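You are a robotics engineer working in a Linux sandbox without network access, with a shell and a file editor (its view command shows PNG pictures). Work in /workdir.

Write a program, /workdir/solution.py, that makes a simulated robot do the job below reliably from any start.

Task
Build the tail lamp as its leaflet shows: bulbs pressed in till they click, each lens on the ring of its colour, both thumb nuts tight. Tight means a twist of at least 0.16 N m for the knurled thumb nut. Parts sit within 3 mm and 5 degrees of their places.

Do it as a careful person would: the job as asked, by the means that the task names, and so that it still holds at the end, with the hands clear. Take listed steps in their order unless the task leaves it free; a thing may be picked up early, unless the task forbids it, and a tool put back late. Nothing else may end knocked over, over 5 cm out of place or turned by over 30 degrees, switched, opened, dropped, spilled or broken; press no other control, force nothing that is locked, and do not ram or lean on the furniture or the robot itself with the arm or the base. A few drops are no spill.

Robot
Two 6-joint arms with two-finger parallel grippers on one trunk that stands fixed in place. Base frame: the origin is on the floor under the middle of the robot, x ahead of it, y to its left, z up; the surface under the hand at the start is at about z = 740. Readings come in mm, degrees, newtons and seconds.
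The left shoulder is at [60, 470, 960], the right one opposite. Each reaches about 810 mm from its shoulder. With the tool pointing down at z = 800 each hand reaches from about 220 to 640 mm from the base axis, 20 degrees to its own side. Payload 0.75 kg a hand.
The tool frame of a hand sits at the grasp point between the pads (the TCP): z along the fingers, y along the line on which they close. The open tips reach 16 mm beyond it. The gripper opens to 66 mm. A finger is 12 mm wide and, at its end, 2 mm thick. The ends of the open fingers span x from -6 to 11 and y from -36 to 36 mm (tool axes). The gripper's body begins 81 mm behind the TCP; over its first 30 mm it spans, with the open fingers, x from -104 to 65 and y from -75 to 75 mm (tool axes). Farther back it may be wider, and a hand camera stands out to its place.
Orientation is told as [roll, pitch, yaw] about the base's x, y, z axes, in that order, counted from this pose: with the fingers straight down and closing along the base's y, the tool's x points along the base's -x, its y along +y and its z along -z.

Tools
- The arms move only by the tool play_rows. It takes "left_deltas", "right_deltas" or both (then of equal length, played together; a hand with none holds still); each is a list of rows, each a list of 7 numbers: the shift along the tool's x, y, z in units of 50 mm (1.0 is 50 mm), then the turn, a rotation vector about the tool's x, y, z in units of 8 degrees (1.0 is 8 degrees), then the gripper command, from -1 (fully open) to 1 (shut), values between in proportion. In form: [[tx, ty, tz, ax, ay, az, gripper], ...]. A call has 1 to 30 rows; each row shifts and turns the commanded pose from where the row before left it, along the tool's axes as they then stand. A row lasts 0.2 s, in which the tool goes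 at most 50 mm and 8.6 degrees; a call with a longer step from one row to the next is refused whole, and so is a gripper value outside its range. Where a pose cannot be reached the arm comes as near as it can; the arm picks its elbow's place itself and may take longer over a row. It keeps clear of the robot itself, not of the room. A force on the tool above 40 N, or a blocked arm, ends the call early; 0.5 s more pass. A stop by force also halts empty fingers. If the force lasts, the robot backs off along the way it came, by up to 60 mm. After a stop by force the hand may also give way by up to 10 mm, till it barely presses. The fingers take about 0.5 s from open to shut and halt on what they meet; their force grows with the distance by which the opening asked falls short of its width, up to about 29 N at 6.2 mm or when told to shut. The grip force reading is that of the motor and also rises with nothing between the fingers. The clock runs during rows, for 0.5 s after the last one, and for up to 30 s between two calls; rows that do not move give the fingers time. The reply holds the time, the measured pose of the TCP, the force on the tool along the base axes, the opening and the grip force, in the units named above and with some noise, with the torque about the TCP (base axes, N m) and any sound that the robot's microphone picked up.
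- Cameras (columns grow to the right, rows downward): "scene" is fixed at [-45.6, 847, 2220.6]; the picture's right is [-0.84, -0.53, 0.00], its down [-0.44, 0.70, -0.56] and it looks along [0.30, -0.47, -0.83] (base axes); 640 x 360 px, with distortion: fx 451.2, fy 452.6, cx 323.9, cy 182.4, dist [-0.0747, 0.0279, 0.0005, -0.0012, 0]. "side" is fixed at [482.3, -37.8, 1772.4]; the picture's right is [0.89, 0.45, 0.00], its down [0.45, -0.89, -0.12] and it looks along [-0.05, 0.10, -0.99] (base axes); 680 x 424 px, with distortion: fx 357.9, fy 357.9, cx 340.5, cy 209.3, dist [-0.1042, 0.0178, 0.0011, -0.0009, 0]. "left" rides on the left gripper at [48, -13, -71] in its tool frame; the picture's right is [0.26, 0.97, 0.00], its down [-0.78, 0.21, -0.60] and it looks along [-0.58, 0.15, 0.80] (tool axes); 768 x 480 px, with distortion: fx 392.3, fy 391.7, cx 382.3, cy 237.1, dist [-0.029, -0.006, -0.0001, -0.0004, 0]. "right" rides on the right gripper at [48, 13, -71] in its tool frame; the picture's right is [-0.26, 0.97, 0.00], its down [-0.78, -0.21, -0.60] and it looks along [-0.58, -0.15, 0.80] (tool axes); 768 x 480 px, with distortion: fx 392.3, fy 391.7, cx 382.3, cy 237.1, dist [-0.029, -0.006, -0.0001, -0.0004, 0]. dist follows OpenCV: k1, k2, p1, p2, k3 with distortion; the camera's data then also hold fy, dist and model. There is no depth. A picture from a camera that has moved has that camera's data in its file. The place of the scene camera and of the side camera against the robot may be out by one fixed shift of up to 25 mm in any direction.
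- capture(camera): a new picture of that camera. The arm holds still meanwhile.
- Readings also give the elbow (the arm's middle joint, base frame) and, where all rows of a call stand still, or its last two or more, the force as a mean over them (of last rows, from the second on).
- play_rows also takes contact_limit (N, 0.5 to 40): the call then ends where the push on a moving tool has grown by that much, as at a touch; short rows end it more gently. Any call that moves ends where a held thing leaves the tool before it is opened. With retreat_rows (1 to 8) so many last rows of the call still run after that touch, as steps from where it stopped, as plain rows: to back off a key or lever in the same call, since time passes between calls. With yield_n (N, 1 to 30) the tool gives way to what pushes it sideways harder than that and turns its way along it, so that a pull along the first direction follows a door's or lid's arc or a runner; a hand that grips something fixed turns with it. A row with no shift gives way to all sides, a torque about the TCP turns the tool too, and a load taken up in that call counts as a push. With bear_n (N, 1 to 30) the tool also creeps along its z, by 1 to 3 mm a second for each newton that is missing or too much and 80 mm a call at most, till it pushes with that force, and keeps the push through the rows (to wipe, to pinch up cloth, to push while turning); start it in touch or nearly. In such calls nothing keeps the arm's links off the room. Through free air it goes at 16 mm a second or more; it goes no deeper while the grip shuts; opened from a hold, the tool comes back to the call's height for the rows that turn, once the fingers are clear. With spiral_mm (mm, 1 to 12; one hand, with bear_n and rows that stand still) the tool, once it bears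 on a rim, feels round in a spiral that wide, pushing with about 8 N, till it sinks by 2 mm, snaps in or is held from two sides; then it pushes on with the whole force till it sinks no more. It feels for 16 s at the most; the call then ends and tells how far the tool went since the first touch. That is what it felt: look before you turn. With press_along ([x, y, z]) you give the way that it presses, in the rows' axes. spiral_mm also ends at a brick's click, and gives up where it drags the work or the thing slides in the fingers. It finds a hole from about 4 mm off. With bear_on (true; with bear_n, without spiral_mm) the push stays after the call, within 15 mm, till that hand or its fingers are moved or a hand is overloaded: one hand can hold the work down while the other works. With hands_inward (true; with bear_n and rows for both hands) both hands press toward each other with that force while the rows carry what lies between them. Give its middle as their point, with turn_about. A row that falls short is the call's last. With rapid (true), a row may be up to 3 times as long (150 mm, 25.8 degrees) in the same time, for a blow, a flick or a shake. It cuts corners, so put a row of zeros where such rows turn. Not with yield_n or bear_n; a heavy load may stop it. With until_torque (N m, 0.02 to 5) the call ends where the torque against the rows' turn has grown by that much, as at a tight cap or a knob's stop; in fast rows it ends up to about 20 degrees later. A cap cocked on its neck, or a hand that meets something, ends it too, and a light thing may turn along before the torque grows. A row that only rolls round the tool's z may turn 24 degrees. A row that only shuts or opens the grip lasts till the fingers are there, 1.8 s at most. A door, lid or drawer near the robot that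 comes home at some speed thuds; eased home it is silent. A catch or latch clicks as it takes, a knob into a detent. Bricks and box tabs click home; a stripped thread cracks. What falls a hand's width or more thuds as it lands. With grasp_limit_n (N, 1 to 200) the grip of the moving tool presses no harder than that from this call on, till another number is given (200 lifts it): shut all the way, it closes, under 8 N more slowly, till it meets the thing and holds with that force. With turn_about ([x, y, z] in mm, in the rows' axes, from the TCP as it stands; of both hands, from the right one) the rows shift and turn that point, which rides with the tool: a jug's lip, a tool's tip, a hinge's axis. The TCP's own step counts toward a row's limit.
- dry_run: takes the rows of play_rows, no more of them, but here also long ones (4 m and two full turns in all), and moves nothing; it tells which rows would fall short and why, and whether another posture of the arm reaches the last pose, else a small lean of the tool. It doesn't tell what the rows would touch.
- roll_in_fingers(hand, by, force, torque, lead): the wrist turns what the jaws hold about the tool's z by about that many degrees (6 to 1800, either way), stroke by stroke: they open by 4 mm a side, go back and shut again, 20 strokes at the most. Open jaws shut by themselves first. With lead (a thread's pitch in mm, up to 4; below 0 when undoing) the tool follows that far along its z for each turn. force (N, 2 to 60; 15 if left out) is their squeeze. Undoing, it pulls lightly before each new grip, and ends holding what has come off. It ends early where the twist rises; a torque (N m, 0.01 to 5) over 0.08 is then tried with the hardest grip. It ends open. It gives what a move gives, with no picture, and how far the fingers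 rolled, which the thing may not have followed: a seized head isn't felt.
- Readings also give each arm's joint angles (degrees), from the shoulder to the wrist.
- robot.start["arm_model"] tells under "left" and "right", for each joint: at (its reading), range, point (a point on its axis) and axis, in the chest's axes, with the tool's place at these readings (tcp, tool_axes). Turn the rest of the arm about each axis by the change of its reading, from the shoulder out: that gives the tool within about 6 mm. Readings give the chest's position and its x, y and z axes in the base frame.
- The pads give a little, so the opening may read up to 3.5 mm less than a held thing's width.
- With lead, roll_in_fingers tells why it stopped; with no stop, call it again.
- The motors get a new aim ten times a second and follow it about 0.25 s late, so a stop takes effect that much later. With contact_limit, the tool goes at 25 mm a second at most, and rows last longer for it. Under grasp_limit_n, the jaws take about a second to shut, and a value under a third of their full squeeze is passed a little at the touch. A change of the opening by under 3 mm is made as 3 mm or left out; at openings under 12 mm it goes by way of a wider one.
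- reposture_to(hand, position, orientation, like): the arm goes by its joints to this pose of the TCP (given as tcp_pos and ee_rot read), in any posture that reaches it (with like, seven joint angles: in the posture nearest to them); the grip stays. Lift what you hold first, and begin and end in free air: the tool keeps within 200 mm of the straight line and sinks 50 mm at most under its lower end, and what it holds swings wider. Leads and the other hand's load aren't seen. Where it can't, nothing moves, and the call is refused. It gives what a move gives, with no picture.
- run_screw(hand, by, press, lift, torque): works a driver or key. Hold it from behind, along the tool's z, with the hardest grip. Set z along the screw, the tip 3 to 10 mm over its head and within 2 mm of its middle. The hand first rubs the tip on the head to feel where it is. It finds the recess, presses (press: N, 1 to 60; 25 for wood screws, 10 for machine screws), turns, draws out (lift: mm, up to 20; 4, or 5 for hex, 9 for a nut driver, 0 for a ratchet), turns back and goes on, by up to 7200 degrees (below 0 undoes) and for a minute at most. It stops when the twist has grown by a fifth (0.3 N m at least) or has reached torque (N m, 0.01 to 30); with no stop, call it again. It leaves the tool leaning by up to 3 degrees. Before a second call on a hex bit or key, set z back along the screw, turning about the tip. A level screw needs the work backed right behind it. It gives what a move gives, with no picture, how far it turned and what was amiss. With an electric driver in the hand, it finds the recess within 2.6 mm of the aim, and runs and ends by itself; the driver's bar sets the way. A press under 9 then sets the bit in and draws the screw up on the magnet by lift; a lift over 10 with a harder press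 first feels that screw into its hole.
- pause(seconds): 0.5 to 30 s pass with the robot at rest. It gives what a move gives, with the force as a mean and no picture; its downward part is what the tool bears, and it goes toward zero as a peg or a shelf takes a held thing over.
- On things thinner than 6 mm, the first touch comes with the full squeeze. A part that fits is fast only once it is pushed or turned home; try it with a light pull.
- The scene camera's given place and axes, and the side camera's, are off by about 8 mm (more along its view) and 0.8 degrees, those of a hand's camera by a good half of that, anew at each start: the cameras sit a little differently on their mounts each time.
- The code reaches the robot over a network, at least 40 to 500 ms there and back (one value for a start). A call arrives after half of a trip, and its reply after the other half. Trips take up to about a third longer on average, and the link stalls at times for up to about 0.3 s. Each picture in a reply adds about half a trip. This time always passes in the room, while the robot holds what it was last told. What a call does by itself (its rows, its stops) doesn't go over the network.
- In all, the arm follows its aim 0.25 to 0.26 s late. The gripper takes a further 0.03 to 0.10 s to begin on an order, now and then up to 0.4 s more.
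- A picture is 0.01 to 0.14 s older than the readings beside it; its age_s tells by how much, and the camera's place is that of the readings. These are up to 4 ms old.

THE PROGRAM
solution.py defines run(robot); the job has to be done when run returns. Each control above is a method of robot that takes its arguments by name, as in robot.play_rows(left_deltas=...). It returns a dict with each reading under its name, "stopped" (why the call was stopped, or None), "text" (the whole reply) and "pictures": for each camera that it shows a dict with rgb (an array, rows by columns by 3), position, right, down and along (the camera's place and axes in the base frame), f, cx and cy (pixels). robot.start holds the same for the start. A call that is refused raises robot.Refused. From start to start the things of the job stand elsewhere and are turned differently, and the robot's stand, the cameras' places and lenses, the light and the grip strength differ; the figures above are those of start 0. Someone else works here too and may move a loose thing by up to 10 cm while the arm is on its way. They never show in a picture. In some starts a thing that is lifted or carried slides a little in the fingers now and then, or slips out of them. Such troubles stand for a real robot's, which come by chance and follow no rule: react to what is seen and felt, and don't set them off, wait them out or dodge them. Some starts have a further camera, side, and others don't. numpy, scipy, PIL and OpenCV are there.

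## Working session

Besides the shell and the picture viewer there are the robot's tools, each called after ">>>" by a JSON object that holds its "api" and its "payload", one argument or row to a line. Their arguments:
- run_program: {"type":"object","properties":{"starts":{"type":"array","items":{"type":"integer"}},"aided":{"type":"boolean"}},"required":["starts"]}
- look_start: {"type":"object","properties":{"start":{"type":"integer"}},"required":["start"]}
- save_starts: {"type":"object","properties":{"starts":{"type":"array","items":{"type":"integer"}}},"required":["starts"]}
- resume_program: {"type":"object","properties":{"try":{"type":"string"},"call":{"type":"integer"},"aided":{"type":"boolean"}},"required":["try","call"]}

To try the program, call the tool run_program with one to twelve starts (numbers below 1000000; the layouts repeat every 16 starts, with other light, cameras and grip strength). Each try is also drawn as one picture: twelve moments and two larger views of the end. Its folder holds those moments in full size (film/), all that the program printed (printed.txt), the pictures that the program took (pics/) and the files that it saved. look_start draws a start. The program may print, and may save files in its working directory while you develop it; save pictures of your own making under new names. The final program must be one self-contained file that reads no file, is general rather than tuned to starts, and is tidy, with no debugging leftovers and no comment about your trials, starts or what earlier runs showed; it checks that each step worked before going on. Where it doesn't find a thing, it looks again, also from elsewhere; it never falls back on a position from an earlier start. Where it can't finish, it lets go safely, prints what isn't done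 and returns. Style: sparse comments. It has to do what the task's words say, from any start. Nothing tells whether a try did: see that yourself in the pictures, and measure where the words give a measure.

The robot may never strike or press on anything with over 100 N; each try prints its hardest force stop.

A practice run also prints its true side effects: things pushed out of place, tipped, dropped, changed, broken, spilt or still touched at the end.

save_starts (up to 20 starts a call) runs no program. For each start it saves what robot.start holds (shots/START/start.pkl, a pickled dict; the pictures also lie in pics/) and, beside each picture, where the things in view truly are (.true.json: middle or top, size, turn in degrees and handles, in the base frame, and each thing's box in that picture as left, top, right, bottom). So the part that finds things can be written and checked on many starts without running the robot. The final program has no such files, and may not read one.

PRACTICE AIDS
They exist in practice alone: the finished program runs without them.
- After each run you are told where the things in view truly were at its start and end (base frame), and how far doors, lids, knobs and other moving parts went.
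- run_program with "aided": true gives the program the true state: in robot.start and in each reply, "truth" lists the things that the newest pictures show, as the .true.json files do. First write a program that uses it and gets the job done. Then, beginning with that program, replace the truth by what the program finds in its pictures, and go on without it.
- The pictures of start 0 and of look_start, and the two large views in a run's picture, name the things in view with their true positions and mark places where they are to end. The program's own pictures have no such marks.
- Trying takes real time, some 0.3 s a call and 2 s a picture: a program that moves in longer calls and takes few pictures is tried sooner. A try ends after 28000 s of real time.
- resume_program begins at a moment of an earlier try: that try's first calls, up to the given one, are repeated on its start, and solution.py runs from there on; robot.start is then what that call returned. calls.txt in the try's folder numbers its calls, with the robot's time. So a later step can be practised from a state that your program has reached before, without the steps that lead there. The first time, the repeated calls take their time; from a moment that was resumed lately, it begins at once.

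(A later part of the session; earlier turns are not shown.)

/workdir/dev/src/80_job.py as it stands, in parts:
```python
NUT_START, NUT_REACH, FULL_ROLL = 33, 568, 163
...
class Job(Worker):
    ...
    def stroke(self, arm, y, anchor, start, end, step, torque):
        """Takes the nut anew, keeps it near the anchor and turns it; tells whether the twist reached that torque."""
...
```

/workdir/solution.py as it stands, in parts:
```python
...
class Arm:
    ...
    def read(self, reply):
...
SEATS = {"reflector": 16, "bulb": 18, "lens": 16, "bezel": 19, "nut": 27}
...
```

```bash
cd /workdir && ls dev dev/src && cat dev/src/80_job.py && cat dev/mock.py
```

```text
dev:
b1.py
b2.py
base0.py
build.py
cal1.py
cal2.py
cal3.py
cal4.py
cal5.py
cal6.py
cal7.py
cal8.py
cal9.py
d1.py
d2.py
d3.py
d4.py
d5.py
d6.py
ed.py
f1.py
f2.py
f3.py
full.py
full2.py
g1.py
g2.py
g3.py
g4.py
g5.py
g6.py
g7.py
g8.py
geo0.py
h.py
j1.py
j2.py
k1.py
k2.py
lib.py
lm.py
log.py
mock.py
n1.py
n2.py
n3.py
n4.py
n5.py
o.sh
p1.py
p2.py
p3.py
p4.py
plot.py
q1.py
q2.py
q3.py
res.py
sim.py
src
t1.py
t1o.py
t2.py
t3.py
t4.py
t5.py
t6.py
t7.py
t8.py
t9.py
tight.py
tight2.py
tight3.py
tight4.py
tight5.py
tight6.py
tr.sh
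v.py
w1.py
w2.py
w3.py
w4.py
w5.py

dev/src:
10_geometry.py
20_arm.py
30_view.py
40_housing.py
50_shapes.py
55_parts.py
60_bench.py
70_skills.py
75_worker.py
80_job.py
NUT_START, NUT_REACH, FULL_ROLL = 33, 568, 163
TIGHT, WRIST_FRICTION = 0.16, 0.06
TRIES = 5


class Job(Worker):
    """The steps of the leaflet."""

    def survey(self):
        self.park(self.right)
        for arm in self.arms:
            arm.bias = np.zeros_like(arm.bias)
            self.calibrate(arm, arm is self.right)
            if arm is self.left:
                self.find_bezel(arm)
            for _ in self.sweep(arm, self.side_of(arm)):
                pass
            self.park(arm)

    def choose(self, kind, plan, colour=None):
        """A part of that kind with a plan for it; one that lies badly is first moved on the bench."""
        if not self.known(kind, colour):
            self.search(kind, colour)
        parts = self.known(kind, colour)
        if not parts:
            raise Trouble(f"no {kind} was found")
        plans = [(*plan(part), part) for part in parts]
        print("   plans", [(round(float(p[0]), 1), round(float(p[-1].score), 2)) for p in plans])  #D
        quality, *chosen = best((p[0] - 20 * max(0.7 - p[-1].score, 0), *p[1:]) for p in plans)
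        if quality < 0:
            relay, *move = best((*self.plan_relay(part, plan), part) for part in parts)
            print("   relay", relay, [getattr(m, "side", None) or m[:3, 3] for m in move[:-1] if m is not None])  #D
            if relay > max(quality + 1, -3):
                arm, grasp, target, part = move
                self.take(arm, part, grasp, WIDTHS[kind])
                self.put_down(arm, target)
                quality, *chosen = *plan(part), part
        if quality < -3:
            raise Trouble(f"no {kind} can be reached")
        return chosen

    def offset(self, view, shape, seat, spread):
        """How far a fitted part lies from its seat, or None if the view does not show it there."""
        T = self.housing @ seat
        others = [other.posts(self.housing @ place) for other, place in self.lamp.members if place[2, 3] + 2 * other.middle[2] > 60]
        share, found = refit(view, shape, T, T, spread, (2, 1.2, 0.8), 0.6, np.vstack([NO_POSTS, *others]))
        print("   seated", round(share, 2), untwist(inverse(T) @ found))  #D
        return untwist(inverse(T) @ found) if share > 0.5 else None

    def check_seated(self, arm, part, seat):
        """Adds a part that was let go to the lamp, if it shows on its seat; else it counts as loose again."""
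        self.lamp.members.append((part.shape, seat))
        views = itertools.islice(self.viewpoints(arm, apply(self.housing, seat[:3, 3]), 220, 100, (40, 0)), 2)
        for tool in itertools.chain([None], views):
            view = arm.look() if tool is None else self.look_from(arm, tool)
            self.locate_lamp(view)
            offset = self.offset(view, part.shape, seat, [2, 2, 2, 1, 1, 0.01])
            if offset is not None and length(offset[:3]) < 3 and length(offset[3:]) < (2 if part.kind == "bezel" else 5):
                return
        self.lamp.members.pop()
        if offset is not None and part.kind != "bulb":
            part.pose = self.housing @ shifted(seat, seat[:3, :3] @ offset[:3])
            self.parts.append(part)
        raise Trouble(f"the {part} is not on its seat")

    def fit_round(self, kind, y, colour=None):
        place = np.array([0, y, SEATS[kind]], float)
        arm, grasp, target, part = self.choose(
            kind, lambda part: self.plan_move(part, apply(self.housing, place), self.arms), colour)
        print("  ", arm.side, "lean", round(angle(grasp[:3, 2], -Z)), "yaw", round(heading(-target[:3, 0])))  #D
        self.take(arm, part, grasp, WIDTHS[kind])
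        seat = self.insert(arm, target, place)
        self.let_go(arm)
        self.check_seated(arm, part, seat)

    def fit_reflector(self, y):
        self.fit_round("reflector", y)

    def fit_lens(self, y):
        self.fit_round("lens", y, self.ring_colours()[y])

    def fit_bulb(self, y):
        place = np.array([0, y, SEATS["bulb"]], float)
        giver, grasp, target, bulb = self.choose("bulb", lambda bulb: self.plan_bulb(bulb, self.housing @ pose(place)))
        arm = self.other(giver)
        self.take(giver, bulb, grasp, WEDGE_WIDTH)
        self.pass_over(giver, inverse(target) @ self.housing @ pose(place))
        for _ in range(3):
            seat = self.insert(arm, target, place)
            if self.click_in(arm):
                self.let_go(arm)
                self.lamp.members.append((bulb.shape, seat))
                return
            arm.move(shifted(arm.tool, 45 * Z), speed=10)
        raise Trouble("the bulb did not click")

    def fit_bezel(self):
        if not self.known("bezel"):
            self.park(self.right)
            self.find_bezel(self.left)
        bezel = self.known("bezel")[0]
        yaw = heading((inverse(self.housing) @ bezel.pose)[:3, 0])
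        seat = flat_pose(SEATS["bezel"] * Z, 180 * round(yaw / 180))
        quality, arm, grasp, target = self.plan_bezel(bezel, self.housing @ seat)
        print("   plan", quality, arm.side, angle(grasp[:3, 2], -Z))  #D
        target = inverse(self.housing) @ target
        self.take(arm, bezel, grasp, WIDTHS["bezel"])
        self.bare &= gap(table_grid(self.frame, CELL), bezel.posts[:3]) > 0
        level = arm.held
        self.hoist_bezel(arm, target)
        with self.joined(self.other(arm), arm, level):
            self.lower_bezel()
        self.check_seated(self.other(arm), bezel, seat)
        self.home = self.housing

    def stud(self, y):
        return apply(self.housing, [0, y, 0])

    def straddle(self, arm):
        """Sets the open fingers on both sides of the bezel's tab."""
        arm.opening = 46
        self.travel(arm, self.drawn_in(arm, backed(self.tab_grasp(arm), 90)))
        if not self.locate_lamp(arm.look()):
            raise Trouble("the housing was not seen")
        arm.move(backed(self.tab_grasp(arm), 30))
        self.reach(arm, self.tab_grasp(arm), "bezel")

    def slide_lamp(self, goal):
        for arm in self.arms:
            self.straddle(arm)
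        for arm in self.arms:
            self.squeeze(arm, WIDTHS["bezel"], "bezel")
        self.move_both([goal @ inverse(self.housing) @ arm.tool for arm in self.arms], 4)
        self.housing = goal
        self.let_go(*self.arms)
        self.locate_lamp(self.left.look())

    def bring_in_reach(self, y):
        """Draws the lamp a little nearer if an upright hand cannot reach that stud; returns the arm for it."""
        arm = self.left if y > 0 else self.right
        toward = (arm.shoulder - self.stud(y)) * [1, 1, 0]
        if length(toward) > NUT_REACH + 8:
            x, along, _ = unit(toward) @ self.housing[:3, :3]
            shift = np.array([2.5 * x, along, 0]) * (length(toward) - NUT_REACH) / (2.5 * x * x + along * along)
            self.slide_lamp(self.housing @ flat_pose(shift * [0.5, 1, 0], -np.degrees(shift[0] / (2 * y))))
        return arm

    def follow(self, y, point):
        """Notes that the stud at y has come to that point; the lamp swings about its other end."""
        along = unit((point - self.stud(-y)) * [1, 1, 0]) * np.sign(y)
        self.housing = flat_pose([*(point - y * along)[:2], TABLE], heading(along) - 90)

    def stroke(self, arm, y, anchor, start, end, step, torque):
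        """Takes the nut anew, keeps it near the anchor and turns it; tells whether the twist reached that torque."""
        lack = TABLE + SEATS["nut"] + 6 - apply(arm.tool, 16 * Z)[2]
        if lack > 2.5 and abs(start - arm.roll) > 40:
            arm.move(shifted(arm.tool, lack * Z), speed=4)
        arm.roll_to(start, until_torque=0.25)
        shape, seat = self.lamp.members[-1]
        T = self.housing @ seat
        share, found = refit(arm.look(), shape, T, T, [3, 3, 0.5, 0.1, 0.1, 0.01], (2, 1.2, 0.8, 0.5), 0.78)
        print("   nut", round(share, 2), (found - T)[:3, 3])  #D
        if share < 0.6:
            raise Trouble("the nut was not seen on its stud")
        self.follow(y, found[:3, 3])
        clear = max(TABLE + SEATS["nut"] + 3 - found[2, 3], 0) * (end - start > 40)
        self.reach(arm, nut_grasp(found[:3, 3] + clear * Z, heading(-arm.tool[:3, 0])), "nut")
        arm.relax()
        held = apply(inverse(arm.tool), found[:3, 3]) * [1, 0, 1]
        self.squeeze(arm, WIDTHS["nut"], "nut")
        drift = (apply(arm.tool, held) - anchor) * [1, 1, 0]
        if length(drift) > 5:
            arm.move(shifted(arm.tool, -drift), speed=3, learn=False)
            arm.relax()
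            print("   drift", drift, (apply(arm.tool, held) - anchor)[:2], arm.width)  #D
        firm = arm.roll_to(end, step, until_torque=torque)
        print("   stroke", firm, round(torque, 2), round(arm.roll - start), arm.width, arm.torque[2], round(apply(arm.tool, 16 * Z)[2] - TABLE, 1), held, seat[2, 3].round(1), STATE["last"][arm.side + "_grasp_force"])  #D
        self.follow(y, apply(arm.tool, held))
        self.lamp.members[-1] = shape, pose([0, y, max(seat[2, 3] - (arm.roll - start) / 360, SEATS["nut"])])
        arm.set_opening(34)
        arm.relax()
        return firm

    def has_caught(self, arm, y):
        """Tries the held nut with a light pull to both sides: the lamp comes along if the nut is on its stud."""
        here, misses = arm.tool, []
        for way in (6, -6):
            arm.move(shifted(here, Z + way * self.housing[:3, 0]), speed=3, learn=False)
            before, view = self.housing, self.look_at_load(arm)
            self.follow(y, arm.carried[:3, 3])
            if not self.locate_lamp(view) and not self.locate_lamp(view, before):
                raise Trouble("the housing was not seen")
            misses.append((arm.carried[:3, 3] - self.stud(y))[:2])
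        print("   caught", length([*misses, misses[1] - misses[0]]).max(), misses)  #D
        return length([*misses, misses[1] - misses[0]]).max() < 5

    def start_nut(self, y):
        arm, place = self.bring_in_reach(y), np.array([0, y, NUT_START], float)
        _, grasp, target, nut = self.choose("nut", lambda nut: self.plan_move(nut, apply(self.housing, place), [arm], [0]))
        self.take(arm, nut, grasp, WIDTHS["nut"])
        for _ in range(4):
            seat = self.insert(arm, target, place)
            arm.roll_to(FULL_ROLL, 15, until_torque=0.15)
            if self.has_caught(arm, y):
                arm.load = None
                arm.relax()
                arm.set_opening(34)
                self.lamp.members.append((nut.shape, shifted(seat, -0.5 * Z)))
                return
            arm.move(shifted(arm.tool, 55 * Z), speed=8)
        raise Trouble("the nut does not take to its stud")

    def tighten_nut(self, y):
        """Runs the nut down, then pulls it up with brisk strokes until a slow one meets enough twist."""
        arm = self.left if y > 0 else self.right
        helper = self.other(arm)
        if length(arm.tool[:3, 3] - self.stud(y)) > 80:
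            arm.opening, base = 34, apply(self.housing, self.lamp.members[-1][1][:3, 3])
            self.travel(arm, self.drawn_in(arm, backed(nut_grasp(base, self.facing(arm, base)), 70)))
            arm.move(backed(nut_grasp(base, self.facing(arm, base)), 20))
        self.straddle(helper)
        helper.set_opening(33)
        stroke = functools.partial(self.stroke, arm, y, self.stud(y))
        while self.lamp.members[-1][1][2, 3] > SEATS["nut"] and not stroke(-FULL_ROLL, FULL_ROLL, 20, 0.12):
            pass
        for reserve in np.clip(0.1 - 0.02 * np.arange(14), 0, None):
            if stroke(0, 24, 2.1, float(TIGHT + WRIST_FRICTION + reserve)):
                break
            stroke(0, 22, 23.5, 3 * TIGHT)
        else:
            raise Trouble("the nut is not tight")
        self.let_go(arm, helper)
        self.park(helper)
        view = arm.look()
        self.locate_lamp(view)
        offset = self.offset(view, SHAPES["nut"], pose([0, y, SEATS["nut"]]), [0.3, 0.3, 3, 0.1, 0.1, 0.01])
        if offset is None or offset[2] > 2.5:
            raise Trouble("the nut is not down")

    def put_back(self):
        """Slides the lamp back if the work on the nuts has shifted it."""
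        shift = untwist(inverse(self.home) @ self.housing)
        print("   shift", shift, untwist(inverse(self.frame) @ self.housing))  #D
        if length(shift[:3]) > 20 or length(shift[3:]) > 10:
            self.slide_lamp(self.home)

    def free_hands(self):
        """Backs both hands off and sets down what they hold."""
        for arm in sorted(self.arms, key=lambda arm: arm.load is not None):
            arm.play(arm.still())
            if arm.load and arm.width > 2:
                arm.move(shifted(arm.tool, max(TABLE + 84 - arm.carried[2, 3], 0) * Z), speed=12)
                self.set_aside(arm)
            elif self.air(arm, arm.tool) < 15 or not arm.opening:
                self.lost_at = arm.tool[:3, 3] * [1, 1, 0] + TABLE * Z if arm.load else self.lost_at
                self.let_go(arm)
            self.park(arm)

    def attempt(self, step, *arguments):
        for tries in range(TRIES):
            try:
                if tries:
                    self.free_hands()
                    if step != self.survey:
                        self.find_lamp(self.nearest(self.housing[:3, 3]))
                return step(*arguments)
            except (Trouble, self.robot.Refused) as trouble:
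                print("!! trouble:", trouble)  #D
                reason = trouble
        raise Trouble(reason)

    def steps(self):
        yield "finding the parts", self.survey
        for name, step in (("reflector", self.fit_reflector), ("bulb", self.fit_bulb), ("lens", self.fit_lens)):
            for y, side in zip(SOCKETS[::-1], ("left", "middle", "right")):
                yield f"{side} {name}", step, y
        yield "bezel", self.fit_bezel
        for y, side in ((STUD, "left"), (-STUD, "right")):
            yield f"starting the {side} nut", self.start_nut, y
            yield f"tightening the {side} nut", self.tighten_nut, y
        yield "putting the lamp back", self.put_back


def run(robot):
    job = Job(robot)
    steps = list(job.steps())
    try:
        while steps:
            job.attempt(*steps[0][1:])
            steps.pop(0)
    except Trouble as trouble:
        print(f"Stopped: {trouble}. Not done: {', '.join(step[0] for step in steps)}.")
    for _ in range(3):
        with contextlib.suppress(Trouble, robot.Refused):
            return job.free_hands()
# runs steps against a perfect arm with vision stubbed out, to catch slips in the code
exec(open('/workdir/dev/lib.py').read())
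import io; STATE={"last":{"left_grasp_force":0,"right_grasp_force":0}}
class Mock:
    class Refused(Exception): pass
    def __init__(self,b): self.b=b; self.cmd={a.side:a.aim.copy() for a in b.arms}; self.w={a.side:a.width for a in b.arms}; self.n=0; self.want=20
    def play_rows(self,**kw):
        self.n+=1; r={'text':'snap','stopped':None}
        for a in self.b.arms:
            rows=kw.get(a.side+'_deltas',[]); assert len(rows)<=30
            for row in rows:
                assert length(np.array(row[:3]))<=1 and (length(np.array(row[3:6]))<=8.6/8 or abs(row[5])<=3), row
                self.cmd[a.side]=self.cmd[a.side]@twist(np.r_[np.multiply(row[:3],50),np.multiply(row[3:6],8)])
                self.w[a.side]=(1-row[6])*33 if row[6]<1 else min(self.w[a.side],self.want)
            T=a.forward(a.joints(self.cmd[a.side])-(a.dead_band()-a.trim).mean(0)); E=T[:3,:3]@DOWN
            r[a.side+'_tcp_pos']=T[:3,3]; r[a.side+'_ee_rot']=np.degrees([np.arctan2(E[2,1],E[2,2]),-np.arcsin(E[2,0]),np.arctan2(E[1,0],E[0,0])])
            r[a.side+'_force']=[0,0,0]; r[a.side+'_ft_torque']=[0,0,0.2]; r[a.side+'_width']=self.w[a.side]
        if kw.get('until_torque') in (0.12,0.22) and self.b.lamp.members[-1][1][2,3]<28: r['stopped']='torque grew'
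        return r
def trial(name,first,last,wedge=5):
    global refit,judge,fit_shape,search_outline
    r=Run(name); v0=r.view(50); r.views.append(dict(state=dict(r.checks)[str(first)])); b=bench_at(r,-1); m=Mock(b); b.robot=b.left.robot=b.right.robot=m
    pic=dict(rgb=v0.raw,f=392,cx=382,cy=237)
    Arm.look=lambda self:View(pic,self)
    refit=lambda view,shape,T,*a,**k:(0.9,T); fit_shape=lambda view,shape,T,*a,**k:(T,0.9); judge=lambda v,h,kind,T:Part(kind,T,0.9); search_outline=lambda *a:b.housing
    globals()['spin']=lambda view,shape,T,turns:T
    sq=Worker.squeeze
    def squeeze(arm,width,what): m.want=wedge if width==WEDGE_WIDTH else width; m.w[arm.side]=66; sq(b,arm,width,what)
    b.squeeze=squeeze
    for i,s in list(enumerate(b.steps()))[first:last+1]:
        o=io.StringIO()
        try:
            with contextlib.redirect_stdout(o): b.attempt(*s[1:])
        except Trouble as t: print('GAVE UP',i,t); return
        print(i,m.n,[l for l in o.getvalue().split('\n') if '!!' in l] or '',end='; ')
    with contextlib.redirect_stdout(o): b.free_hands()
    print('ok')
if __name__=='__main__':
    trial(sys.argv[1] if len(sys.argv)>1 else '029_start63',1,15); trial('029_start63',4,6,15.4)
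```

```bash
cd /workdir && python - <<'EOF'
p='dev/src/80_job.py'
s=open(p).read()
old='''        while self.lamp.members[-1][1][2, 3] > SEATS["nut"] and not stroke(-FULL_ROLL, FULL_ROLL, 20, 0.12):
            pass
'''
new='''        while self.lamp.members[-1][1][2, 3] > SEATS["nut"]:
            if stroke(-FULL_ROLL, FULL_ROLL, 20, 0.12):
                break
'''
assert old in s
open(p,'w').write(s.replace(old,new))
p='dev/mock.py'
s=open(p).read()
s=s.replace("kw.get('until_torque') in (0.12,0.22)","0.1<(kw.get('until_torque') or 0)<0.23 and kw.get('until_torque')!=0.15")
open(p,'w').write(s)
EOF
timeout 550 python dev/mock.py; diff <(cat tmp/src_039/80_job.py) dev/src/80_job.py; python dev/build.py dev/log.py dev/full.py; wc -l solution.py
```

```text
1 19 ; 2 36 ; 3 51 ; 4 86 ; 5 113 ; 6 140 ; 7 158 ; 8 177 ; 9 194 ; 10 222 ; 11 245 ; 12 380 ; 13 397 ; 14 533 ; 15 533 ; ok
4 47 ; 5 74 ; 6 101 ; ok
1c1,2
< NUT_START, NUT_REACH, FULL_ROLL, TIGHT = 33, 568, 163, 0.16
---
> NUT_START, NUT_REACH, FULL_ROLL = 33, 568, 163
> TIGHT, WRIST_FRICTION = 0.16, 0.06
153c154
<         """Takes the nut anew, keeps it near the anchor and turns it; returns the twist that it met, which is the torque if that stopped it."""
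---
>         """Takes the nut anew, keeps it near the anchor and turns it; tells whether the twist reached that torque."""
175,176c176,177
<         felt = torque if arm.roll_to(end, step, until_torque=torque) else min(arm.torque[2], 0.99 * torque)
<         print("   stroke", round(felt, 3), torque, round(arm.roll), arm.width, arm.torque[2], round(apply(arm.tool, 16 * Z)[2] - TABLE, 1), held, seat[2, 3].round(1))  #D
---
>         firm = arm.roll_to(end, step, until_torque=torque)
>         print("   stroke", firm, round(torque, 2), round(arm.roll - start), arm.width, arm.torque[2], round(apply(arm.tool, 16 * Z)[2] - TABLE, 1), held, seat[2, 3].round(1), STATE["last"][arm.side + "_grasp_force"])  #D
181c182
<         return felt
---
>         return firm
212a214
>         """Runs the nut down, then pulls it up with brisk strokes until a slow one meets enough twist."""
221,228c223,225
<         anchor, loose, firm = self.stud(y), 2, 0
<         for _ in range(28):
<             if loose >= 2:
<                 loose = 2 * (self.stroke(arm, y, anchor, -FULL_ROLL, FULL_ROLL, 20, 0.12) < 0.12)
<             else:
<                 felt = self.stroke(arm, y, anchor, 0, 24, 3, 0.3)
<                 loose, firm = (loose + 1) * (felt < 0.1), firm + (felt >= TIGHT)
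<             if firm >= 4 and felt > TIGHT + 0.03 or firm >= 7:
---
>         stroke = functools.partial(self.stroke, arm, y, self.stud(y))
>         while self.lamp.members[-1][1][2, 3] > SEATS["nut"]:
>             if stroke(-FULL_ROLL, FULL_ROLL, 20, 0.12):
229a227,230
>         for reserve in np.clip(0.1 - 0.02 * np.arange(14), 0, None):
>             if stroke(0, 24, 2.1, float(TIGHT + WRIST_FRICTION + reserve)):
>                 break
>             stroke(0, 22, 23.5, 3 * TIGHT)
2097 solution.py
```

>>> {"api": "run_program", "payload": {
  "starts": [128,127,118,122,60,95,129,134],
  "aided": true
}}

```text
start 128: the program ran to its end; ended at 1696 s after 1111 calls; force stops 0; side effects: none; picture: runs/049_start128/film.png
truly, at the start (base frame, mm): tail lamp housing middle [496.0, 61.0, 757.0], turned -92.0 degrees; lamp reflector middle [423.0, 276.0, 750.0], turned 88.0 degrees; orange lens middle [574.0, -297.0, 765.0], turned 123.0 degrees; lamp reflector middle [515.0, 296.0, 750.0], turned -14.0 degrees; red lens middle [330.0, -144.0, 765.0], turned 9.0 degrees; lamp reflector middle [603.0, 305.0, 750.0], turned 42.0 degrees; white lens middle [427.0, -238.0, 765.0], turned 146.0 degrees; chrome bezel middle [612.0, 57.0, 752.0], turned -92.0 degrees; wedge bulb middle [444.0, 404.0, 750.0], turned 142.0 degrees; wedge bulb middle [524.0, 369.0, 750.0], turned -45.0 degrees; wedge bulb middle [321.0, 137.0, 750.0], turned 105.0 degrees; knurled thumb nut middle [401.0, -114.0, 747.0], turned -56.0 degrees; knurled thumb nut middle [411.0, 27.0, 747.0], turned 27.0 degrees
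truly, at the end (base frame, mm): tail lamp housing middle [489.0, 63.0, 757.0], turned -98.0 degrees; lamp reflector middle [497.0, 62.0, 766.0], turned 36.0 degrees; orange lens middle [506.0, 134.0, 781.0], turned 148.0 degrees; lamp reflector middle [506.0, 134.0, 766.0], turned -30.0 degrees; red lens middle [496.0, 63.0, 781.0], turned 78.0 degrees; lamp reflector middle [487.0, -9.0, 766.0], turned 35.0 degrees; white lens middle [487.0, -9.0, 781.0], turned 108.0 degrees; chrome bezel middle [495.0, 63.0, 763.0], turned -98.0 degrees; wedge bulb middle [496.0, 62.0, 779.0], turned -98.0 degrees; wedge bulb middle [506.0, 134.0, 779.0], turned -97.0 degrees; wedge bulb middle [486.0, -9.0, 779.0], turned 83.0 degrees; knurled thumb nut middle [478.0, -72.0, 774.0], turned -108.0 degrees; knurled thumb nut middle [514.0, 197.0, 774.0], turned -64.0 degrees; wing nut middle [455.0, -628.0, 873.0], turned -92.0 degrees; dirty filter middle [492.0, -454.0, 762.0], turned -89.0 degrees; air cleaner lid middle [453.0, -688.0, 866.0], turned -92.0 degrees
truly, parts that move: blue kit box left side turns from 90 (shut) to 0 (open) degrees: 0 at the start, 0 to 0 on the way, 0 at the end
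== checkpoint end call 1111 view 181 clock 1695.4
ALL DONE, troubles: 0
calls 1111 pictures 181 clock 1695.4 real 4086 cpu 70

start 127: the program ran to its end; ended at 1344 s after 974 calls; force stops 0; side effects: none; picture: runs/049_start127/film.png
truly, at the start (base frame, mm): tail lamp housing middle [408.0, -25.0, 757.0], turned -93.0 degrees; lamp reflector middle [356.0, 198.0, 750.0], turned 29.0 degrees; orange lens middle [396.0, -227.0, 765.0], turned -91.0 degrees; lamp reflector middle [446.0, 275.0, 750.0], turned 101.0 degrees; red lens middle [296.0, -303.0, 765.0], turned 152.0 degrees; lamp reflector middle [546.0, 212.0, 750.0], turned -122.0 degrees; white lens middle [416.0, -366.0, 765.0], turned -33.0 degrees; chrome bezel middle [530.0, -40.0, 752.0], turned -93.0 degrees; wedge bulb middle [448.0, 191.0, 750.0], turned -169.0 degrees; wedge bulb middle [261.0, 145.0, 750.0], turned -136.0 degrees; wedge bulb middle [290.0, 295.0, 750.0], turned -158.0 degrees; knurled thumb nut middle [285.0, -60.0, 747.0], turned -115.0 degrees; knurled thumb nut middle [324.0, -230.0, 747.0], turned -156.0 degrees
truly, at the end (base frame, mm): tail lamp housing middle [410.0, -20.0, 757.0], turned -98.0 degrees; lamp reflector middle [417.0, -21.0, 766.0], turned -7.0 degrees; orange lens middle [427.0, 49.0, 781.0], turned -129.0 degrees; lamp reflector middle [407.0, -93.0, 766.0], turned 4.0 degrees; red lens middle [417.0, -22.0, 781.0], turned 60.0 degrees; lamp reflector middle [428.0, 50.0, 766.0], turned -141.0 degrees; white lens middle [407.0, -92.0, 781.0], turned -8.0 degrees; chrome bezel middle [417.0, -21.0, 763.0], turned -98.0 degrees; wedge bulb middle [407.0, -93.0, 779.0], turned 81.0 degrees; wedge bulb middle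 [417.0, -21.0, 779.0], turned 82.0 degrees; knurled thumb nut middle [437.0, 113.0, 774.0], turned 139.0 degrees; knurled thumb nut middle [398.0, -156.0, 774.0], turned 162.0 degrees; dirty filter middle [402.0, -549.0, 762.0], turned -90.0 degrees; wing nut middle [363.0, -722.0, 873.0], turned -93.0 degrees; kit box leaflet middle [641.0, -416.0, 873.0], turned 87.0 degrees; air cleaner lid middle [360.0, -782.0, 866.0], turned -93.0 degrees
truly, parts that move: blue kit box left lid wing turns from 90 (shut) to 0 (open) degrees: 0 at the start, 0 to 0 on the way, 0 at the end; blue kit box left back ear turns from 90 (shut) to 0 (open) degrees: 0 at the start, 0 to 0 on the way, 0 at the end
== checkpoint end call 974 view 169 clock 1343.6
ALL DONE, troubles: 1
calls 974 pictures 169 clock 1343.6 real 3323 cpu 50

start 118: the program ran to its end; ended at 1573 s after 941 calls; force stops 0; side effects: none; picture: runs/049_start118/film.png
truly, at the start (base frame, mm): tail lamp housing middle [491.0, 126.0, 757.0], turned -90.0 degrees; lamp reflector middle [334.0, 346.0, 750.0], turned 29.0 degrees; orange lens middle [375.0, -33.0, 765.0], turned 125.0 degrees; lamp reflector middle [508.0, 431.0, 750.0], turned 17.0 degrees; red lens middle [386.0, -174.0, 765.0], turned -84.0 degrees; lamp reflector middle [433.0, 343.0, 750.0], turned -104.0 degrees; white lens middle [485.0, -144.0, 765.0], turned 88.0 degrees; chrome bezel middle [612.0, 114.0, 752.0], turned -86.0 degrees; wedge bulb middle [555.0, 334.0, 750.0], turned -81.0 degrees; wedge bulb middle [413.0, 432.0, 750.0], turned 92.0 degrees; wedge bulb middle [324.0, 271.0, 750.0], turned -84.0 degrees; knurled thumb nut middle [491.0, 358.0, 747.0], turned 92.0 degrees; knurled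 thumb nut middle [440.0, -249.0, 747.0], turned -106.0 degrees; tail lamp leaflet middle [799.0, 248.0, 873.0], turned -93.0 degrees
truly, at the end (base frame, mm): tail lamp housing middle [498.0, 125.0, 757.0], turned -90.0 degrees; lamp reflector middle [505.0, 53.0, 766.0], turned 68.0 degrees; orange lens middle [504.0, 196.0, 781.0], turned 152.0 degrees; lamp reflector middle [504.0, 125.0, 766.0], turned -13.0 degrees; red lens middle [505.0, 124.0, 781.0], turned -54.0 degrees; lamp reflector middle [504.0, 196.0, 766.0], turned -119.0 degrees; white lens middle [504.0, 53.0, 781.0], turned 52.0 degrees; chrome bezel middle [504.0, 125.0, 763.0], turned -90.0 degrees; wedge bulb middle [504.0, 197.0, 779.0], turned -88.0 degrees; wedge bulb middle [505.0, 125.0, 779.0], turned -90.0 degrees; wedge bulb middle [505.0, 53.0, 779.0], turned -90.0 degrees; knurled thumb nut middle [504.0, 261.0, 774.0], turned -36.0 degrees; knurled thumb nut middle [505.0, -11.0, 774.0], turned -90.0 degrees; wing nut middle [529.0, -583.0, 873.0], turned -86.0 degrees; dirty filter middle [547.0, -406.0, 762.0], turned -83.0 degrees; air cleaner lid middle [533.0, -643.0, 866.0], turned -86.0 degrees
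== checkpoint end call 941 view 172 clock 1573.3
ALL DONE, troubles: 1
calls 941 pictures 172 clock 1573.3 real 3964 cpu 79

start 122: the program ran to its end; ended at 1199 s after 859 calls; force stops 0; side effects: none; picture: runs/049_start122/film.png
truly, at the start (base frame, mm): tail lamp housing middle [434.0, 15.0, 757.0], turned -89.0 degrees; lamp reflector middle [308.0, 381.0, 750.0], turned -30.0 degrees; orange lens middle [316.0, -347.0, 765.0], turned -20.0 degrees; lamp reflector middle [430.0, 331.0, 750.0], turned 14.0 degrees; red lens middle [324.0, -110.0, 765.0], turned 134.0 degrees; lamp reflector middle [552.0, 370.0, 750.0], turned -144.0 degrees; white lens middle [435.0, -283.0, 765.0], turned 77.0 degrees; chrome bezel middle [544.0, 54.0, 752.0], turned -89.0 degrees; wedge bulb middle [530.0, 262.0, 750.0], turned 27.0 degrees; wedge bulb middle [473.0, 243.0, 750.0], turned 92.0 degrees; wedge bulb middle [408.0, -179.0, 750.0], turned 146.0 degrees; knurled thumb nut middle [407.0, 248.0, 747.0], turned -162.0 degrees; knurled thumb nut middle [517.0, -213.0, 747.0], turned 66.0 degrees; tail lamp leaflet middle [751.0, 181.0, 873.0], turned -81.0 degrees
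truly, at the end (base frame, mm): tail lamp housing middle [431.0, 23.0, 757.0], turned -94.0 degrees; lamp reflector middle [443.0, 94.0, 766.0], turned -64.0 degrees; orange lens middle [442.0, 94.0, 781.0], turned -67.0 degrees; lamp reflector middle [438.0, 22.0, 766.0], turned 10.0 degrees; red lens middle [438.0, 22.0, 781.0], turned 130.0 degrees; lamp reflector middle [433.0, -49.0, 766.0], turned 122.0 degrees; white lens middle [433.0, -48.0, 781.0], turned 87.0 degrees; chrome bezel middle [438.0, 23.0, 763.0], turned -94.0 degrees; wedge bulb middle [433.0, -49.0, 779.0], turned 86.0 degrees; wedge bulb middle [438.0, 23.0, 779.0], turned 86.0 degrees; wedge bulb middle [443.0, 95.0, 779.0], turned -94.0 degrees; knurled thumb nut middle [447.0, 158.0, 774.0], turned 91.0 degrees; knurled thumb nut middle [429.0, -113.0, 774.0], turned 13.0 degrees; dirty filter middle [456.0, -463.0, 762.0], turned -86.0 degrees; wing nut middle [430.0, -639.0, 873.0], turned -89.0 degrees; air cleaner lid middle [432.0, -699.0, 866.0], turned -89.0 degrees
truly, parts that move: blue kit box left back ear turns from 90 (shut) to 0 (open) degrees: 0 at the start, 0 to 0 on the way, 0 at the end
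== checkpoint end call 859 view 151 clock 1199.0
ALL DONE, troubles: 0
calls 859 pictures 151 clock 1199.0 real 3111 cpu 53

start 60: the program ran to its end; ended at 1381 s after 955 calls; force stops 0; side effects: none; picture: runs/049_start60/film.png
truly, at the start (base frame, mm): tail lamp housing middle [465.0, -107.0, 757.0], turned -93.0 degrees; lamp reflector middle [517.0, 136.0, 750.0], turned 4.0 degrees; orange lens middle [403.0, -363.0, 765.0], turned 166.0 degrees; lamp reflector middle [426.0, 219.0, 750.0], turned 151.0 degrees; red lens middle [351.0, -216.0, 765.0], turned -160.0 degrees; lamp reflector middle [592.0, 81.0, 750.0], turned 173.0 degrees; white lens middle [533.0, -432.0, 765.0], turned 74.0 degrees; chrome bezel middle [587.0, -114.0, 752.0], turned -93.0 degrees; wedge bulb middle [506.0, 210.0, 750.0], turned 158.0 degrees; wedge bulb middle [318.0, 192.0, 750.0], turned -114.0 degrees; wedge bulb middle [391.0, 89.0, 750.0], turned 142.0 degrees; knurled thumb nut middle [305.0, -376.0, 747.0], turned 157.0 degrees; knurled thumb nut middle [480.0, -341.0, 747.0], turned 38.0 degrees; dirty filter middle [456.0, -622.0, 762.0], turned -90.0 degrees; kit box leaflet middle [696.0, -491.0, 873.0], turned 87.0 degrees
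truly, at the end (base frame, mm): tail lamp housing middle [471.0, -105.0, 757.0], turned -94.0 degrees; lamp reflector middle [472.0, -177.0, 766.0], turned -66.0 degrees; orange lens middle [482.0, -34.0, 781.0], turned 136.0 degrees; lamp reflector middle [478.0, -105.0, 766.0], turned 65.0 degrees; red lens middle [477.0, -105.0, 781.0], turned -162.0 degrees; lamp reflector middle [482.0, -33.0, 766.0], turned 154.0 degrees; white lens middle [472.0, -177.0, 781.0], turned 41.0 degrees; chrome bezel middle [478.0, -105.0, 763.0], turned -94.0 degrees; wedge bulb middle [478.0, -105.0, 779.0], turned 86.0 degrees; wedge bulb middle [483.0, -33.0, 779.0], turned 86.0 degrees; wedge bulb middle [472.0, -177.0, 779.0], turned -95.0 degrees; knurled thumb nut middle [487.0, 30.0, 774.0], turned 25.0 degrees; knurled thumb nut middle [468.0, -241.0, 774.0], turned 22.0 degrees; dirty filter middle [456.0, -622.0, 762.0], turned -90.0 degrees; wing nut middle [416.0, -795.0, 873.0], turned -93.0 degrees; kit box leaflet middle [696.0, -491.0, 873.0], turned 87.0 degrees
truly, parts that move: blue kit box left back ear turns from 90 (shut) to 0 (open) degrees: 0 at the start, 0 to 0 on the way, 0 at the end; blue kit box left lid wing turns from 90 (shut) to 0 (open) degrees: 0 at the start, 0 to 0 on the way, 0 at the end
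== checkpoint end call 955 view 170 clock 1380.5
ALL DONE, troubles: 2
calls 955 pictures 170 clock 1380.5 real 3385 cpu 62

start 95: the program ran to its end; ended at 1200 s after 876 calls; force stops 0; side effects: none; picture: runs/049_start95/film.png
truly, at the start (base frame, mm): tail lamp housing middle [408.0, -24.0, 757.0], turned -93.0 degrees; lamp reflector middle [356.0, 198.0, 750.0], turned 29.0 degrees; orange lens middle [396.0, -227.0, 765.0], turned -91.0 degrees; lamp reflector middle [446.0, 275.0, 750.0], turned 101.0 degrees; red lens middle [296.0, -303.0, 765.0], turned 152.0 degrees; lamp reflector middle [546.0, 212.0, 750.0], turned -122.0 degrees; white lens middle [416.0, -366.0, 765.0], turned -33.0 degrees; chrome bezel middle [530.0, -40.0, 752.0], turned -93.0 degrees; wedge bulb middle [448.0, 191.0, 750.0], turned -169.0 degrees; wedge bulb middle [261.0, 145.0, 750.0], turned -136.0 degrees; wedge bulb middle [290.0, 295.0, 750.0], turned -158.0 degrees; knurled thumb nut middle [285.0, -60.0, 747.0], turned -115.0 degrees; knurled thumb nut middle [324.0, -230.0, 747.0], turned -156.0 degrees; kit box leaflet middle [641.0, -416.0, 873.0], turned 87.0 degrees; dirty filter middle [403.0, -549.0, 762.0], turned -90.0 degrees
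truly, at the end (base frame, mm): tail lamp housing middle [407.0, -16.0, 757.0], turned -97.0 degrees; lamp reflector middle [415.0, -17.0, 766.0], turned -3.0 degrees; orange lens middle [422.0, 54.0, 781.0], turned -122.0 degrees; lamp reflector middle [406.0, -89.0, 766.0], turned 22.0 degrees; red lens middle [413.0, -17.0, 781.0], turned 163.0 degrees; lamp reflector middle [423.0, 55.0, 766.0], turned -136.0 degrees; white lens middle [406.0, -89.0, 781.0], turned -7.0 degrees; chrome bezel middle [414.0, -17.0, 763.0], turned -97.0 degrees; wedge bulb middle [423.0, 54.0, 779.0], turned 84.0 degrees; wedge bulb middle [414.0, -17.0, 779.0], turned 83.0 degrees; wedge bulb middle [406.0, -89.0, 779.0], turned 83.0 degrees; knurled thumb nut middle [430.0, 118.0, 774.0], turned 164.0 degrees; knurled thumb nut middle [398.0, -152.0, 774.0], turned 142.0 degrees; dirty filter middle [403.0, -549.0, 762.0], turned -90.0 degrees; wing nut middle [363.0, -722.0, 873.0], turned -93.0 degrees; kit box leaflet middle [641.0, -416.0, 873.0], turned 87.0 degrees
truly, parts that move: blue kit box left lid wing turns from 90 (shut) to 0 (open) degrees: 0 at the start, 0 to 0 on the way, 0 at the end; blue kit box left back ear turns from 90 (shut) to 0 (open) degrees: 0 at the start, 0 to 0 on the way, 0 at the end
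== checkpoint end call 876 view 158 clock 1199.5
ALL DONE, troubles: 1
calls 876 pictures 158 clock 1199.5 real 3172 cpu 70

start 129: the program ran to its end; ended at 1193 s after 892 calls; force stops 0; side effects: none; picture: runs/049_start129/film.png
truly, at the start (base frame, mm): tail lamp housing middle [477.0, -10.0, 757.0], turned -86.0 degrees; lamp reflector middle [330.0, 180.0, 750.0], turned 38.0 degrees; orange lens middle [560.0, -215.0, 765.0], turned -8.0 degrees; lamp reflector middle [582.0, 216.0, 750.0], turned -169.0 degrees; red lens middle [409.0, -250.0, 765.0], turned -6.0 degrees; lamp reflector middle [425.0, 240.0, 750.0], turned 116.0 degrees; white lens middle [331.0, -139.0, 765.0], turned -42.0 degrees; chrome bezel middle [582.0, 4.0, 752.0], turned -87.0 degrees; wedge bulb middle [442.0, 316.0, 750.0], turned -134.0 degrees; wedge bulb middle [363.0, -41.0, 750.0], turned -85.0 degrees; wedge bulb middle [384.0, -335.0, 750.0], turned -119.0 degrees; knurled thumb nut middle [332.0, -212.0, 747.0], turned 1.0 degrees; knurled thumb nut middle [314.0, -56.0, 747.0], turned 38.0 degrees
truly, at the end (base frame, mm): tail lamp housing middle [482.0, -4.0, 757.0], turned -91.0 degrees; lamp reflector middle [489.0, -5.0, 766.0], turned 102.0 degrees; orange lens middle [490.0, 67.0, 781.0], turned -8.0 degrees; lamp reflector middle [488.0, -77.0, 766.0], turned -165.0 degrees; red lens middle [489.0, -4.0, 781.0], turned -41.0 degrees; lamp reflector middle [490.0, 67.0, 766.0], turned 93.0 degrees; white lens middle [488.0, -76.0, 781.0], turned -61.0 degrees; chrome bezel middle [488.0, -4.0, 763.0], turned -91.0 degrees; wedge bulb middle [489.0, -4.0, 779.0], turned 90.0 degrees; wedge bulb middle [490.0, 68.0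, 779.0], turned -91.0 degrees; wedge bulb middle [487.0, -76.0, 779.0], turned 90.0 degrees; knurled thumb nut middle [486.0, -140.0, 774.0], turned -50.0 degrees; knurled thumb nut middle [491.0, 132.0, 774.0], turned -45.0 degrees; dirty filter middle [506.0, -515.0, 762.0], turned -84.0 degrees; wing nut middle [484.0, -691.0, 873.0], turned -87.0 degrees; air cleaner lid middle [487.0, -751.0, 866.0], turned -87.0 degrees
truly, parts that move: blue kit box left lid wing turns from 90 (shut) to 0 (open) degrees: 0 at the start, 0 to 0 on the way, 0 at the end
== checkpoint end call 892 view 150 clock 1193.2
ALL DONE, troubles: 0
calls 892 pictures 150 clock 1193.2 real 2789 cpu 48

start 134: the program ran to its end; ended at 1607 s after 1077 calls; force stops 0; side effects: none; picture: runs/049_start134/film.png
truly, at the start (base frame, mm): tail lamp housing middle [491.0, 126.0, 757.0], turned -90.0 degrees; lamp reflector middle [334.0, 346.0, 750.0], turned 29.0 degrees; orange lens middle [375.0, -33.0, 765.0], turned 125.0 degrees; lamp reflector middle [508.0, 431.0, 750.0], turned 17.0 degrees; red lens middle [386.0, -174.0, 765.0], turned -84.0 degrees; lamp reflector middle [433.0, 343.0, 750.0], turned -104.0 degrees; white lens middle [485.0, -144.0, 765.0], turned 88.0 degrees; chrome bezel middle [612.0, 114.0, 752.0], turned -86.0 degrees; wedge bulb middle [555.0, 334.0, 750.0], turned -81.0 degrees; wedge bulb middle [413.0, 432.0, 750.0], turned 92.0 degrees; wedge bulb middle [324.0, 271.0, 750.0], turned -84.0 degrees; knurled thumb nut middle [491.0, 358.0, 747.0], turned 92.0 degrees; knurled thumb nut middle [440.0, -249.0, 747.0], turned -106.0 degrees
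truly, at the end (base frame, mm): tail lamp housing middle [496.0, 126.0, 757.0], turned -90.0 degrees; lamp reflector middle [503.0, 126.0, 766.0], turned 14.0 degrees; orange lens middle [505.0, 198.0, 781.0], turned 142.0 degrees; lamp reflector middle [503.0, 54.0, 766.0], turned -24.0 degrees; red lens middle [503.0, 127.0, 781.0], turned -56.0 degrees; lamp reflector middle [504.0, 198.0, 766.0], turned -113.0 degrees; white lens middle [503.0, 55.0, 781.0], turned 59.0 degrees; chrome bezel middle [503.0, 126.0, 763.0], turned -91.0 degrees; wedge bulb middle [504.0, 198.0, 779.0], turned -90.0 degrees; wedge bulb middle [503.0, 126.0, 779.0], turned -91.0 degrees; wedge bulb middle [503.0, 54.0, 779.0], turned -91.0 degrees; knurled thumb nut middle [504.0, 262.0, 774.0], turned -15.0 degrees; knurled thumb nut middle [502.0, -10.0, 774.0], turned -85.0 degrees; wing nut middle [529.0, -583.0, 873.0], turned -86.0 degrees; dirty filter middle [547.0, -406.0, 762.0], turned -83.0 degrees; air cleaner lid middle [533.0, -643.0, 866.0], turned -86.0 degrees
== checkpoint end call 1077 view 194 clock 1606.5
ALL DONE, troubles: 1
calls 1077 pictures 194 clock 1606.5 real 4045 cpu 87
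```

```bash
cd /workdir && grep -H "^!!" runs/049_*/out.txt; cat tmp/nt3.py; python tmp/nt3.py 049
```

```text
runs/049_start118/out.txt:!! trouble: the reflector is not where it was
runs/049_start127/out.txt:!! trouble: the reflector is not where it was
runs/049_start134/out.txt:!! trouble: the nut does not take to its stud
runs/049_start60/out.txt:!! trouble: the bulb is not where it was
runs/049_start60/out.txt:!! trouble: the bulb is not where it was
runs/049_start95/out.txt:!! trouble: the bulb is not where it was
# depth of each nut in degrees past the 774.5 height, from the true heights and turns
import sys,glob,pickle,re,numpy as np
for d in sorted(sum((glob.glob(f'runs/{n}*') for n in sys.argv[1:]),[])):
    D=pickle.load(open(d+'/log.pkl','rb')); V=D['views']; res={}; vi=None
    for l in open(d+'/out.txt'):
        m=re.match(r'\s+view (\d+) ',l)
        if m: vi=int(m[1])
        if l.startswith('   stroke'): w=l.split(); res[vi]=w[2][1:]+('!' if w[1] in('True',w[2]) else '')
    for side,y in (('left',136),('right',-136)):
        S=[]
        for i,v in enumerate(V):
            if v['side']!=side or not {'stroke','tighten_nut','true_turn'}&set(v['tag'][:1]): continue
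            T=v['truth'] or []; h=[t for t in T if 'housing' in t['name']]; nn=[t for t in T if 'thumb' in t['name']]
            if not(h and nn): continue
            p=v['housing']@[0,y,0,1]; k=min(nn,key=lambda t:np.linalg.norm(np.subtract(t['centre'],p[:3])))
            if np.linalg.norm(np.subtract(k['centre'],p[:3])[:2])<30: S.append(((h[0]['yaw']-k['yaw'])%360,k['centre'][2],k['foot_top_z'][0],res.get(i,v['tag'][0][:2])))
        if not S: continue
        a,z,f=np.array([s[:3] for s in S]).T
        F=np.arange(360); bad=np.array([np.sum(((a-x)%360<180)!=(z-f==7))+np.sum(np.abs(np.diff((774-z)*360+(a-x)%360)-140)>200) for x in F])
        ok=F[bad==bad.min()]; x=np.degrees(np.angle(np.exp(1j*np.radians(ok)).mean()))
        A=(774-z)*360+(a-x)%360
        print(d[-3:],side[0],f'±{len(ok)//2} bad{bad.min()} first {A[0]:.0f}:',' '.join(f'{q:.0f}[{s[3]}]' for q,s in zip(A,S) if q>-330))
118 l ±15 bad0 first -1965: -16[.12!] 137[.32] 141[.48] 148[.3] 149[.48] 149[.28!] 149[ti]
118 r ±3 bad0 first -1966: -42[.32] -24[.48] -4[.3] 3[.48] 23[.28] 31[.48] 33[.26] 36[.48] 44[.24] 49[.48] 57[.22!] 57[ti]
122 l ±17 bad0 first -1964: -18[.12!] 130[.32] 136[.48] 138[.3] 138[.48] 138[.28] 138[.48] 138[.26] 138[.48] 140[.24] 140[.48] 140[.22!] 140[ti]
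122 r ±16 bad0 first -1964: -16[.12!] 30[.32] 48[.48] 52[.3] 54[.48] 60[.28!] 62[ti]
127 l ±12 bad0 first -1968: -13[.12!] 127[.32] 133[.48] 133[.3] 135[.48] 135[.28] 135[.48] 136[.26] 136[.48] 136[.24] 138[.48] 137[.22] 138[.48] 138[.22] 138[.48] 138[.22] 139[.48] 139[.22] 140[.48] 141[.22] 141[.48] 142[.22!] 142[ti]
127 r ±14 bad0 first -1961: -15[.12!] 14[.32] 33[.48] 52[.3] 61[.48] 62[.28] 62[.48] 63[.26] 63[.48] 65[.24] 66[.48] 73[.22!] 74[ti]
128 l ±17 bad0 first -1964: -18[.12!] 134[.32] 136[.48] 136[.3] 136[.48] 136[.28] 138[.48] 138[.26] 138[.48] 138[.24] 138[.48] 140[.22] 140[.48] 140[.22] 140[.48] 140[.22] 140[.48] 140[.22] 142[.48] 142[.22] 142[.48] 142[.22!] 142[ti]
128 r ±18 bad0 first -1962: -20[.12!] 30[.32] 46[.48] 50[.3] 66[.48] 72[.28] 74[.48] 74[.26] 78[.48] 78[.24] 79[.48] 80[.22] 83[.48] 86[.22!] 86[ti]
129 l ±13 bad0 first -1967: -45[.12!] 117[.32] 121[.48] 124[.3] 125[.48] 126[.28!] 126[ti]
129 r ±16 bad0 first -1964: -17[.12!] 32[.32] 49[.48] 68[.3] 76[.48] 77[.28] 79[.48] 80[.26] 81[.48] 85[.24!] 86[ti]
134 l ±16 bad0 first -1964: -16[.12!] 132[.32] 138[.48] 140[.3] 140[.48] 140[.28] 142[.48] 142[.26] 142[.48] 142[.24] 144[.48] 144[.22] 144[.48] 144[.22] 144[.48] 144[.22!] 146[ti]
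134 r ±17 bad0 first -1963: -18[.12!] 29[.32] 50[.48] 63[.3!] 73[ti]
t60 l ±16 bad0 first -1962: -18[.12!] 130[.32] 136[.48] 138[.3] 140[.48] 140[.28] 140[.48] 138[.26!] 138[ti]
t60 r ±9 bad0 first -1966: -18[.32] -10[.48] 8[.3] 22[.48] 40[.28] 48[.48] 48[.26] 50[.48] 48[.24] 50[.48] 60[.22!] 62[ti]
t95 l ±15 bad0 first -1966: -16[.12!] 122[.32] 124[.48] 130[.3!] 130[ti]
t95 r ±16 bad0 first -1962: -18[.12!] 51[.32] 61[.48] 78[.3] 79[.48] 80[.28] 81[.48] 81[.26] 82[.48] 82[.24] 83[.48] 84[.22!] 84[ti]
```

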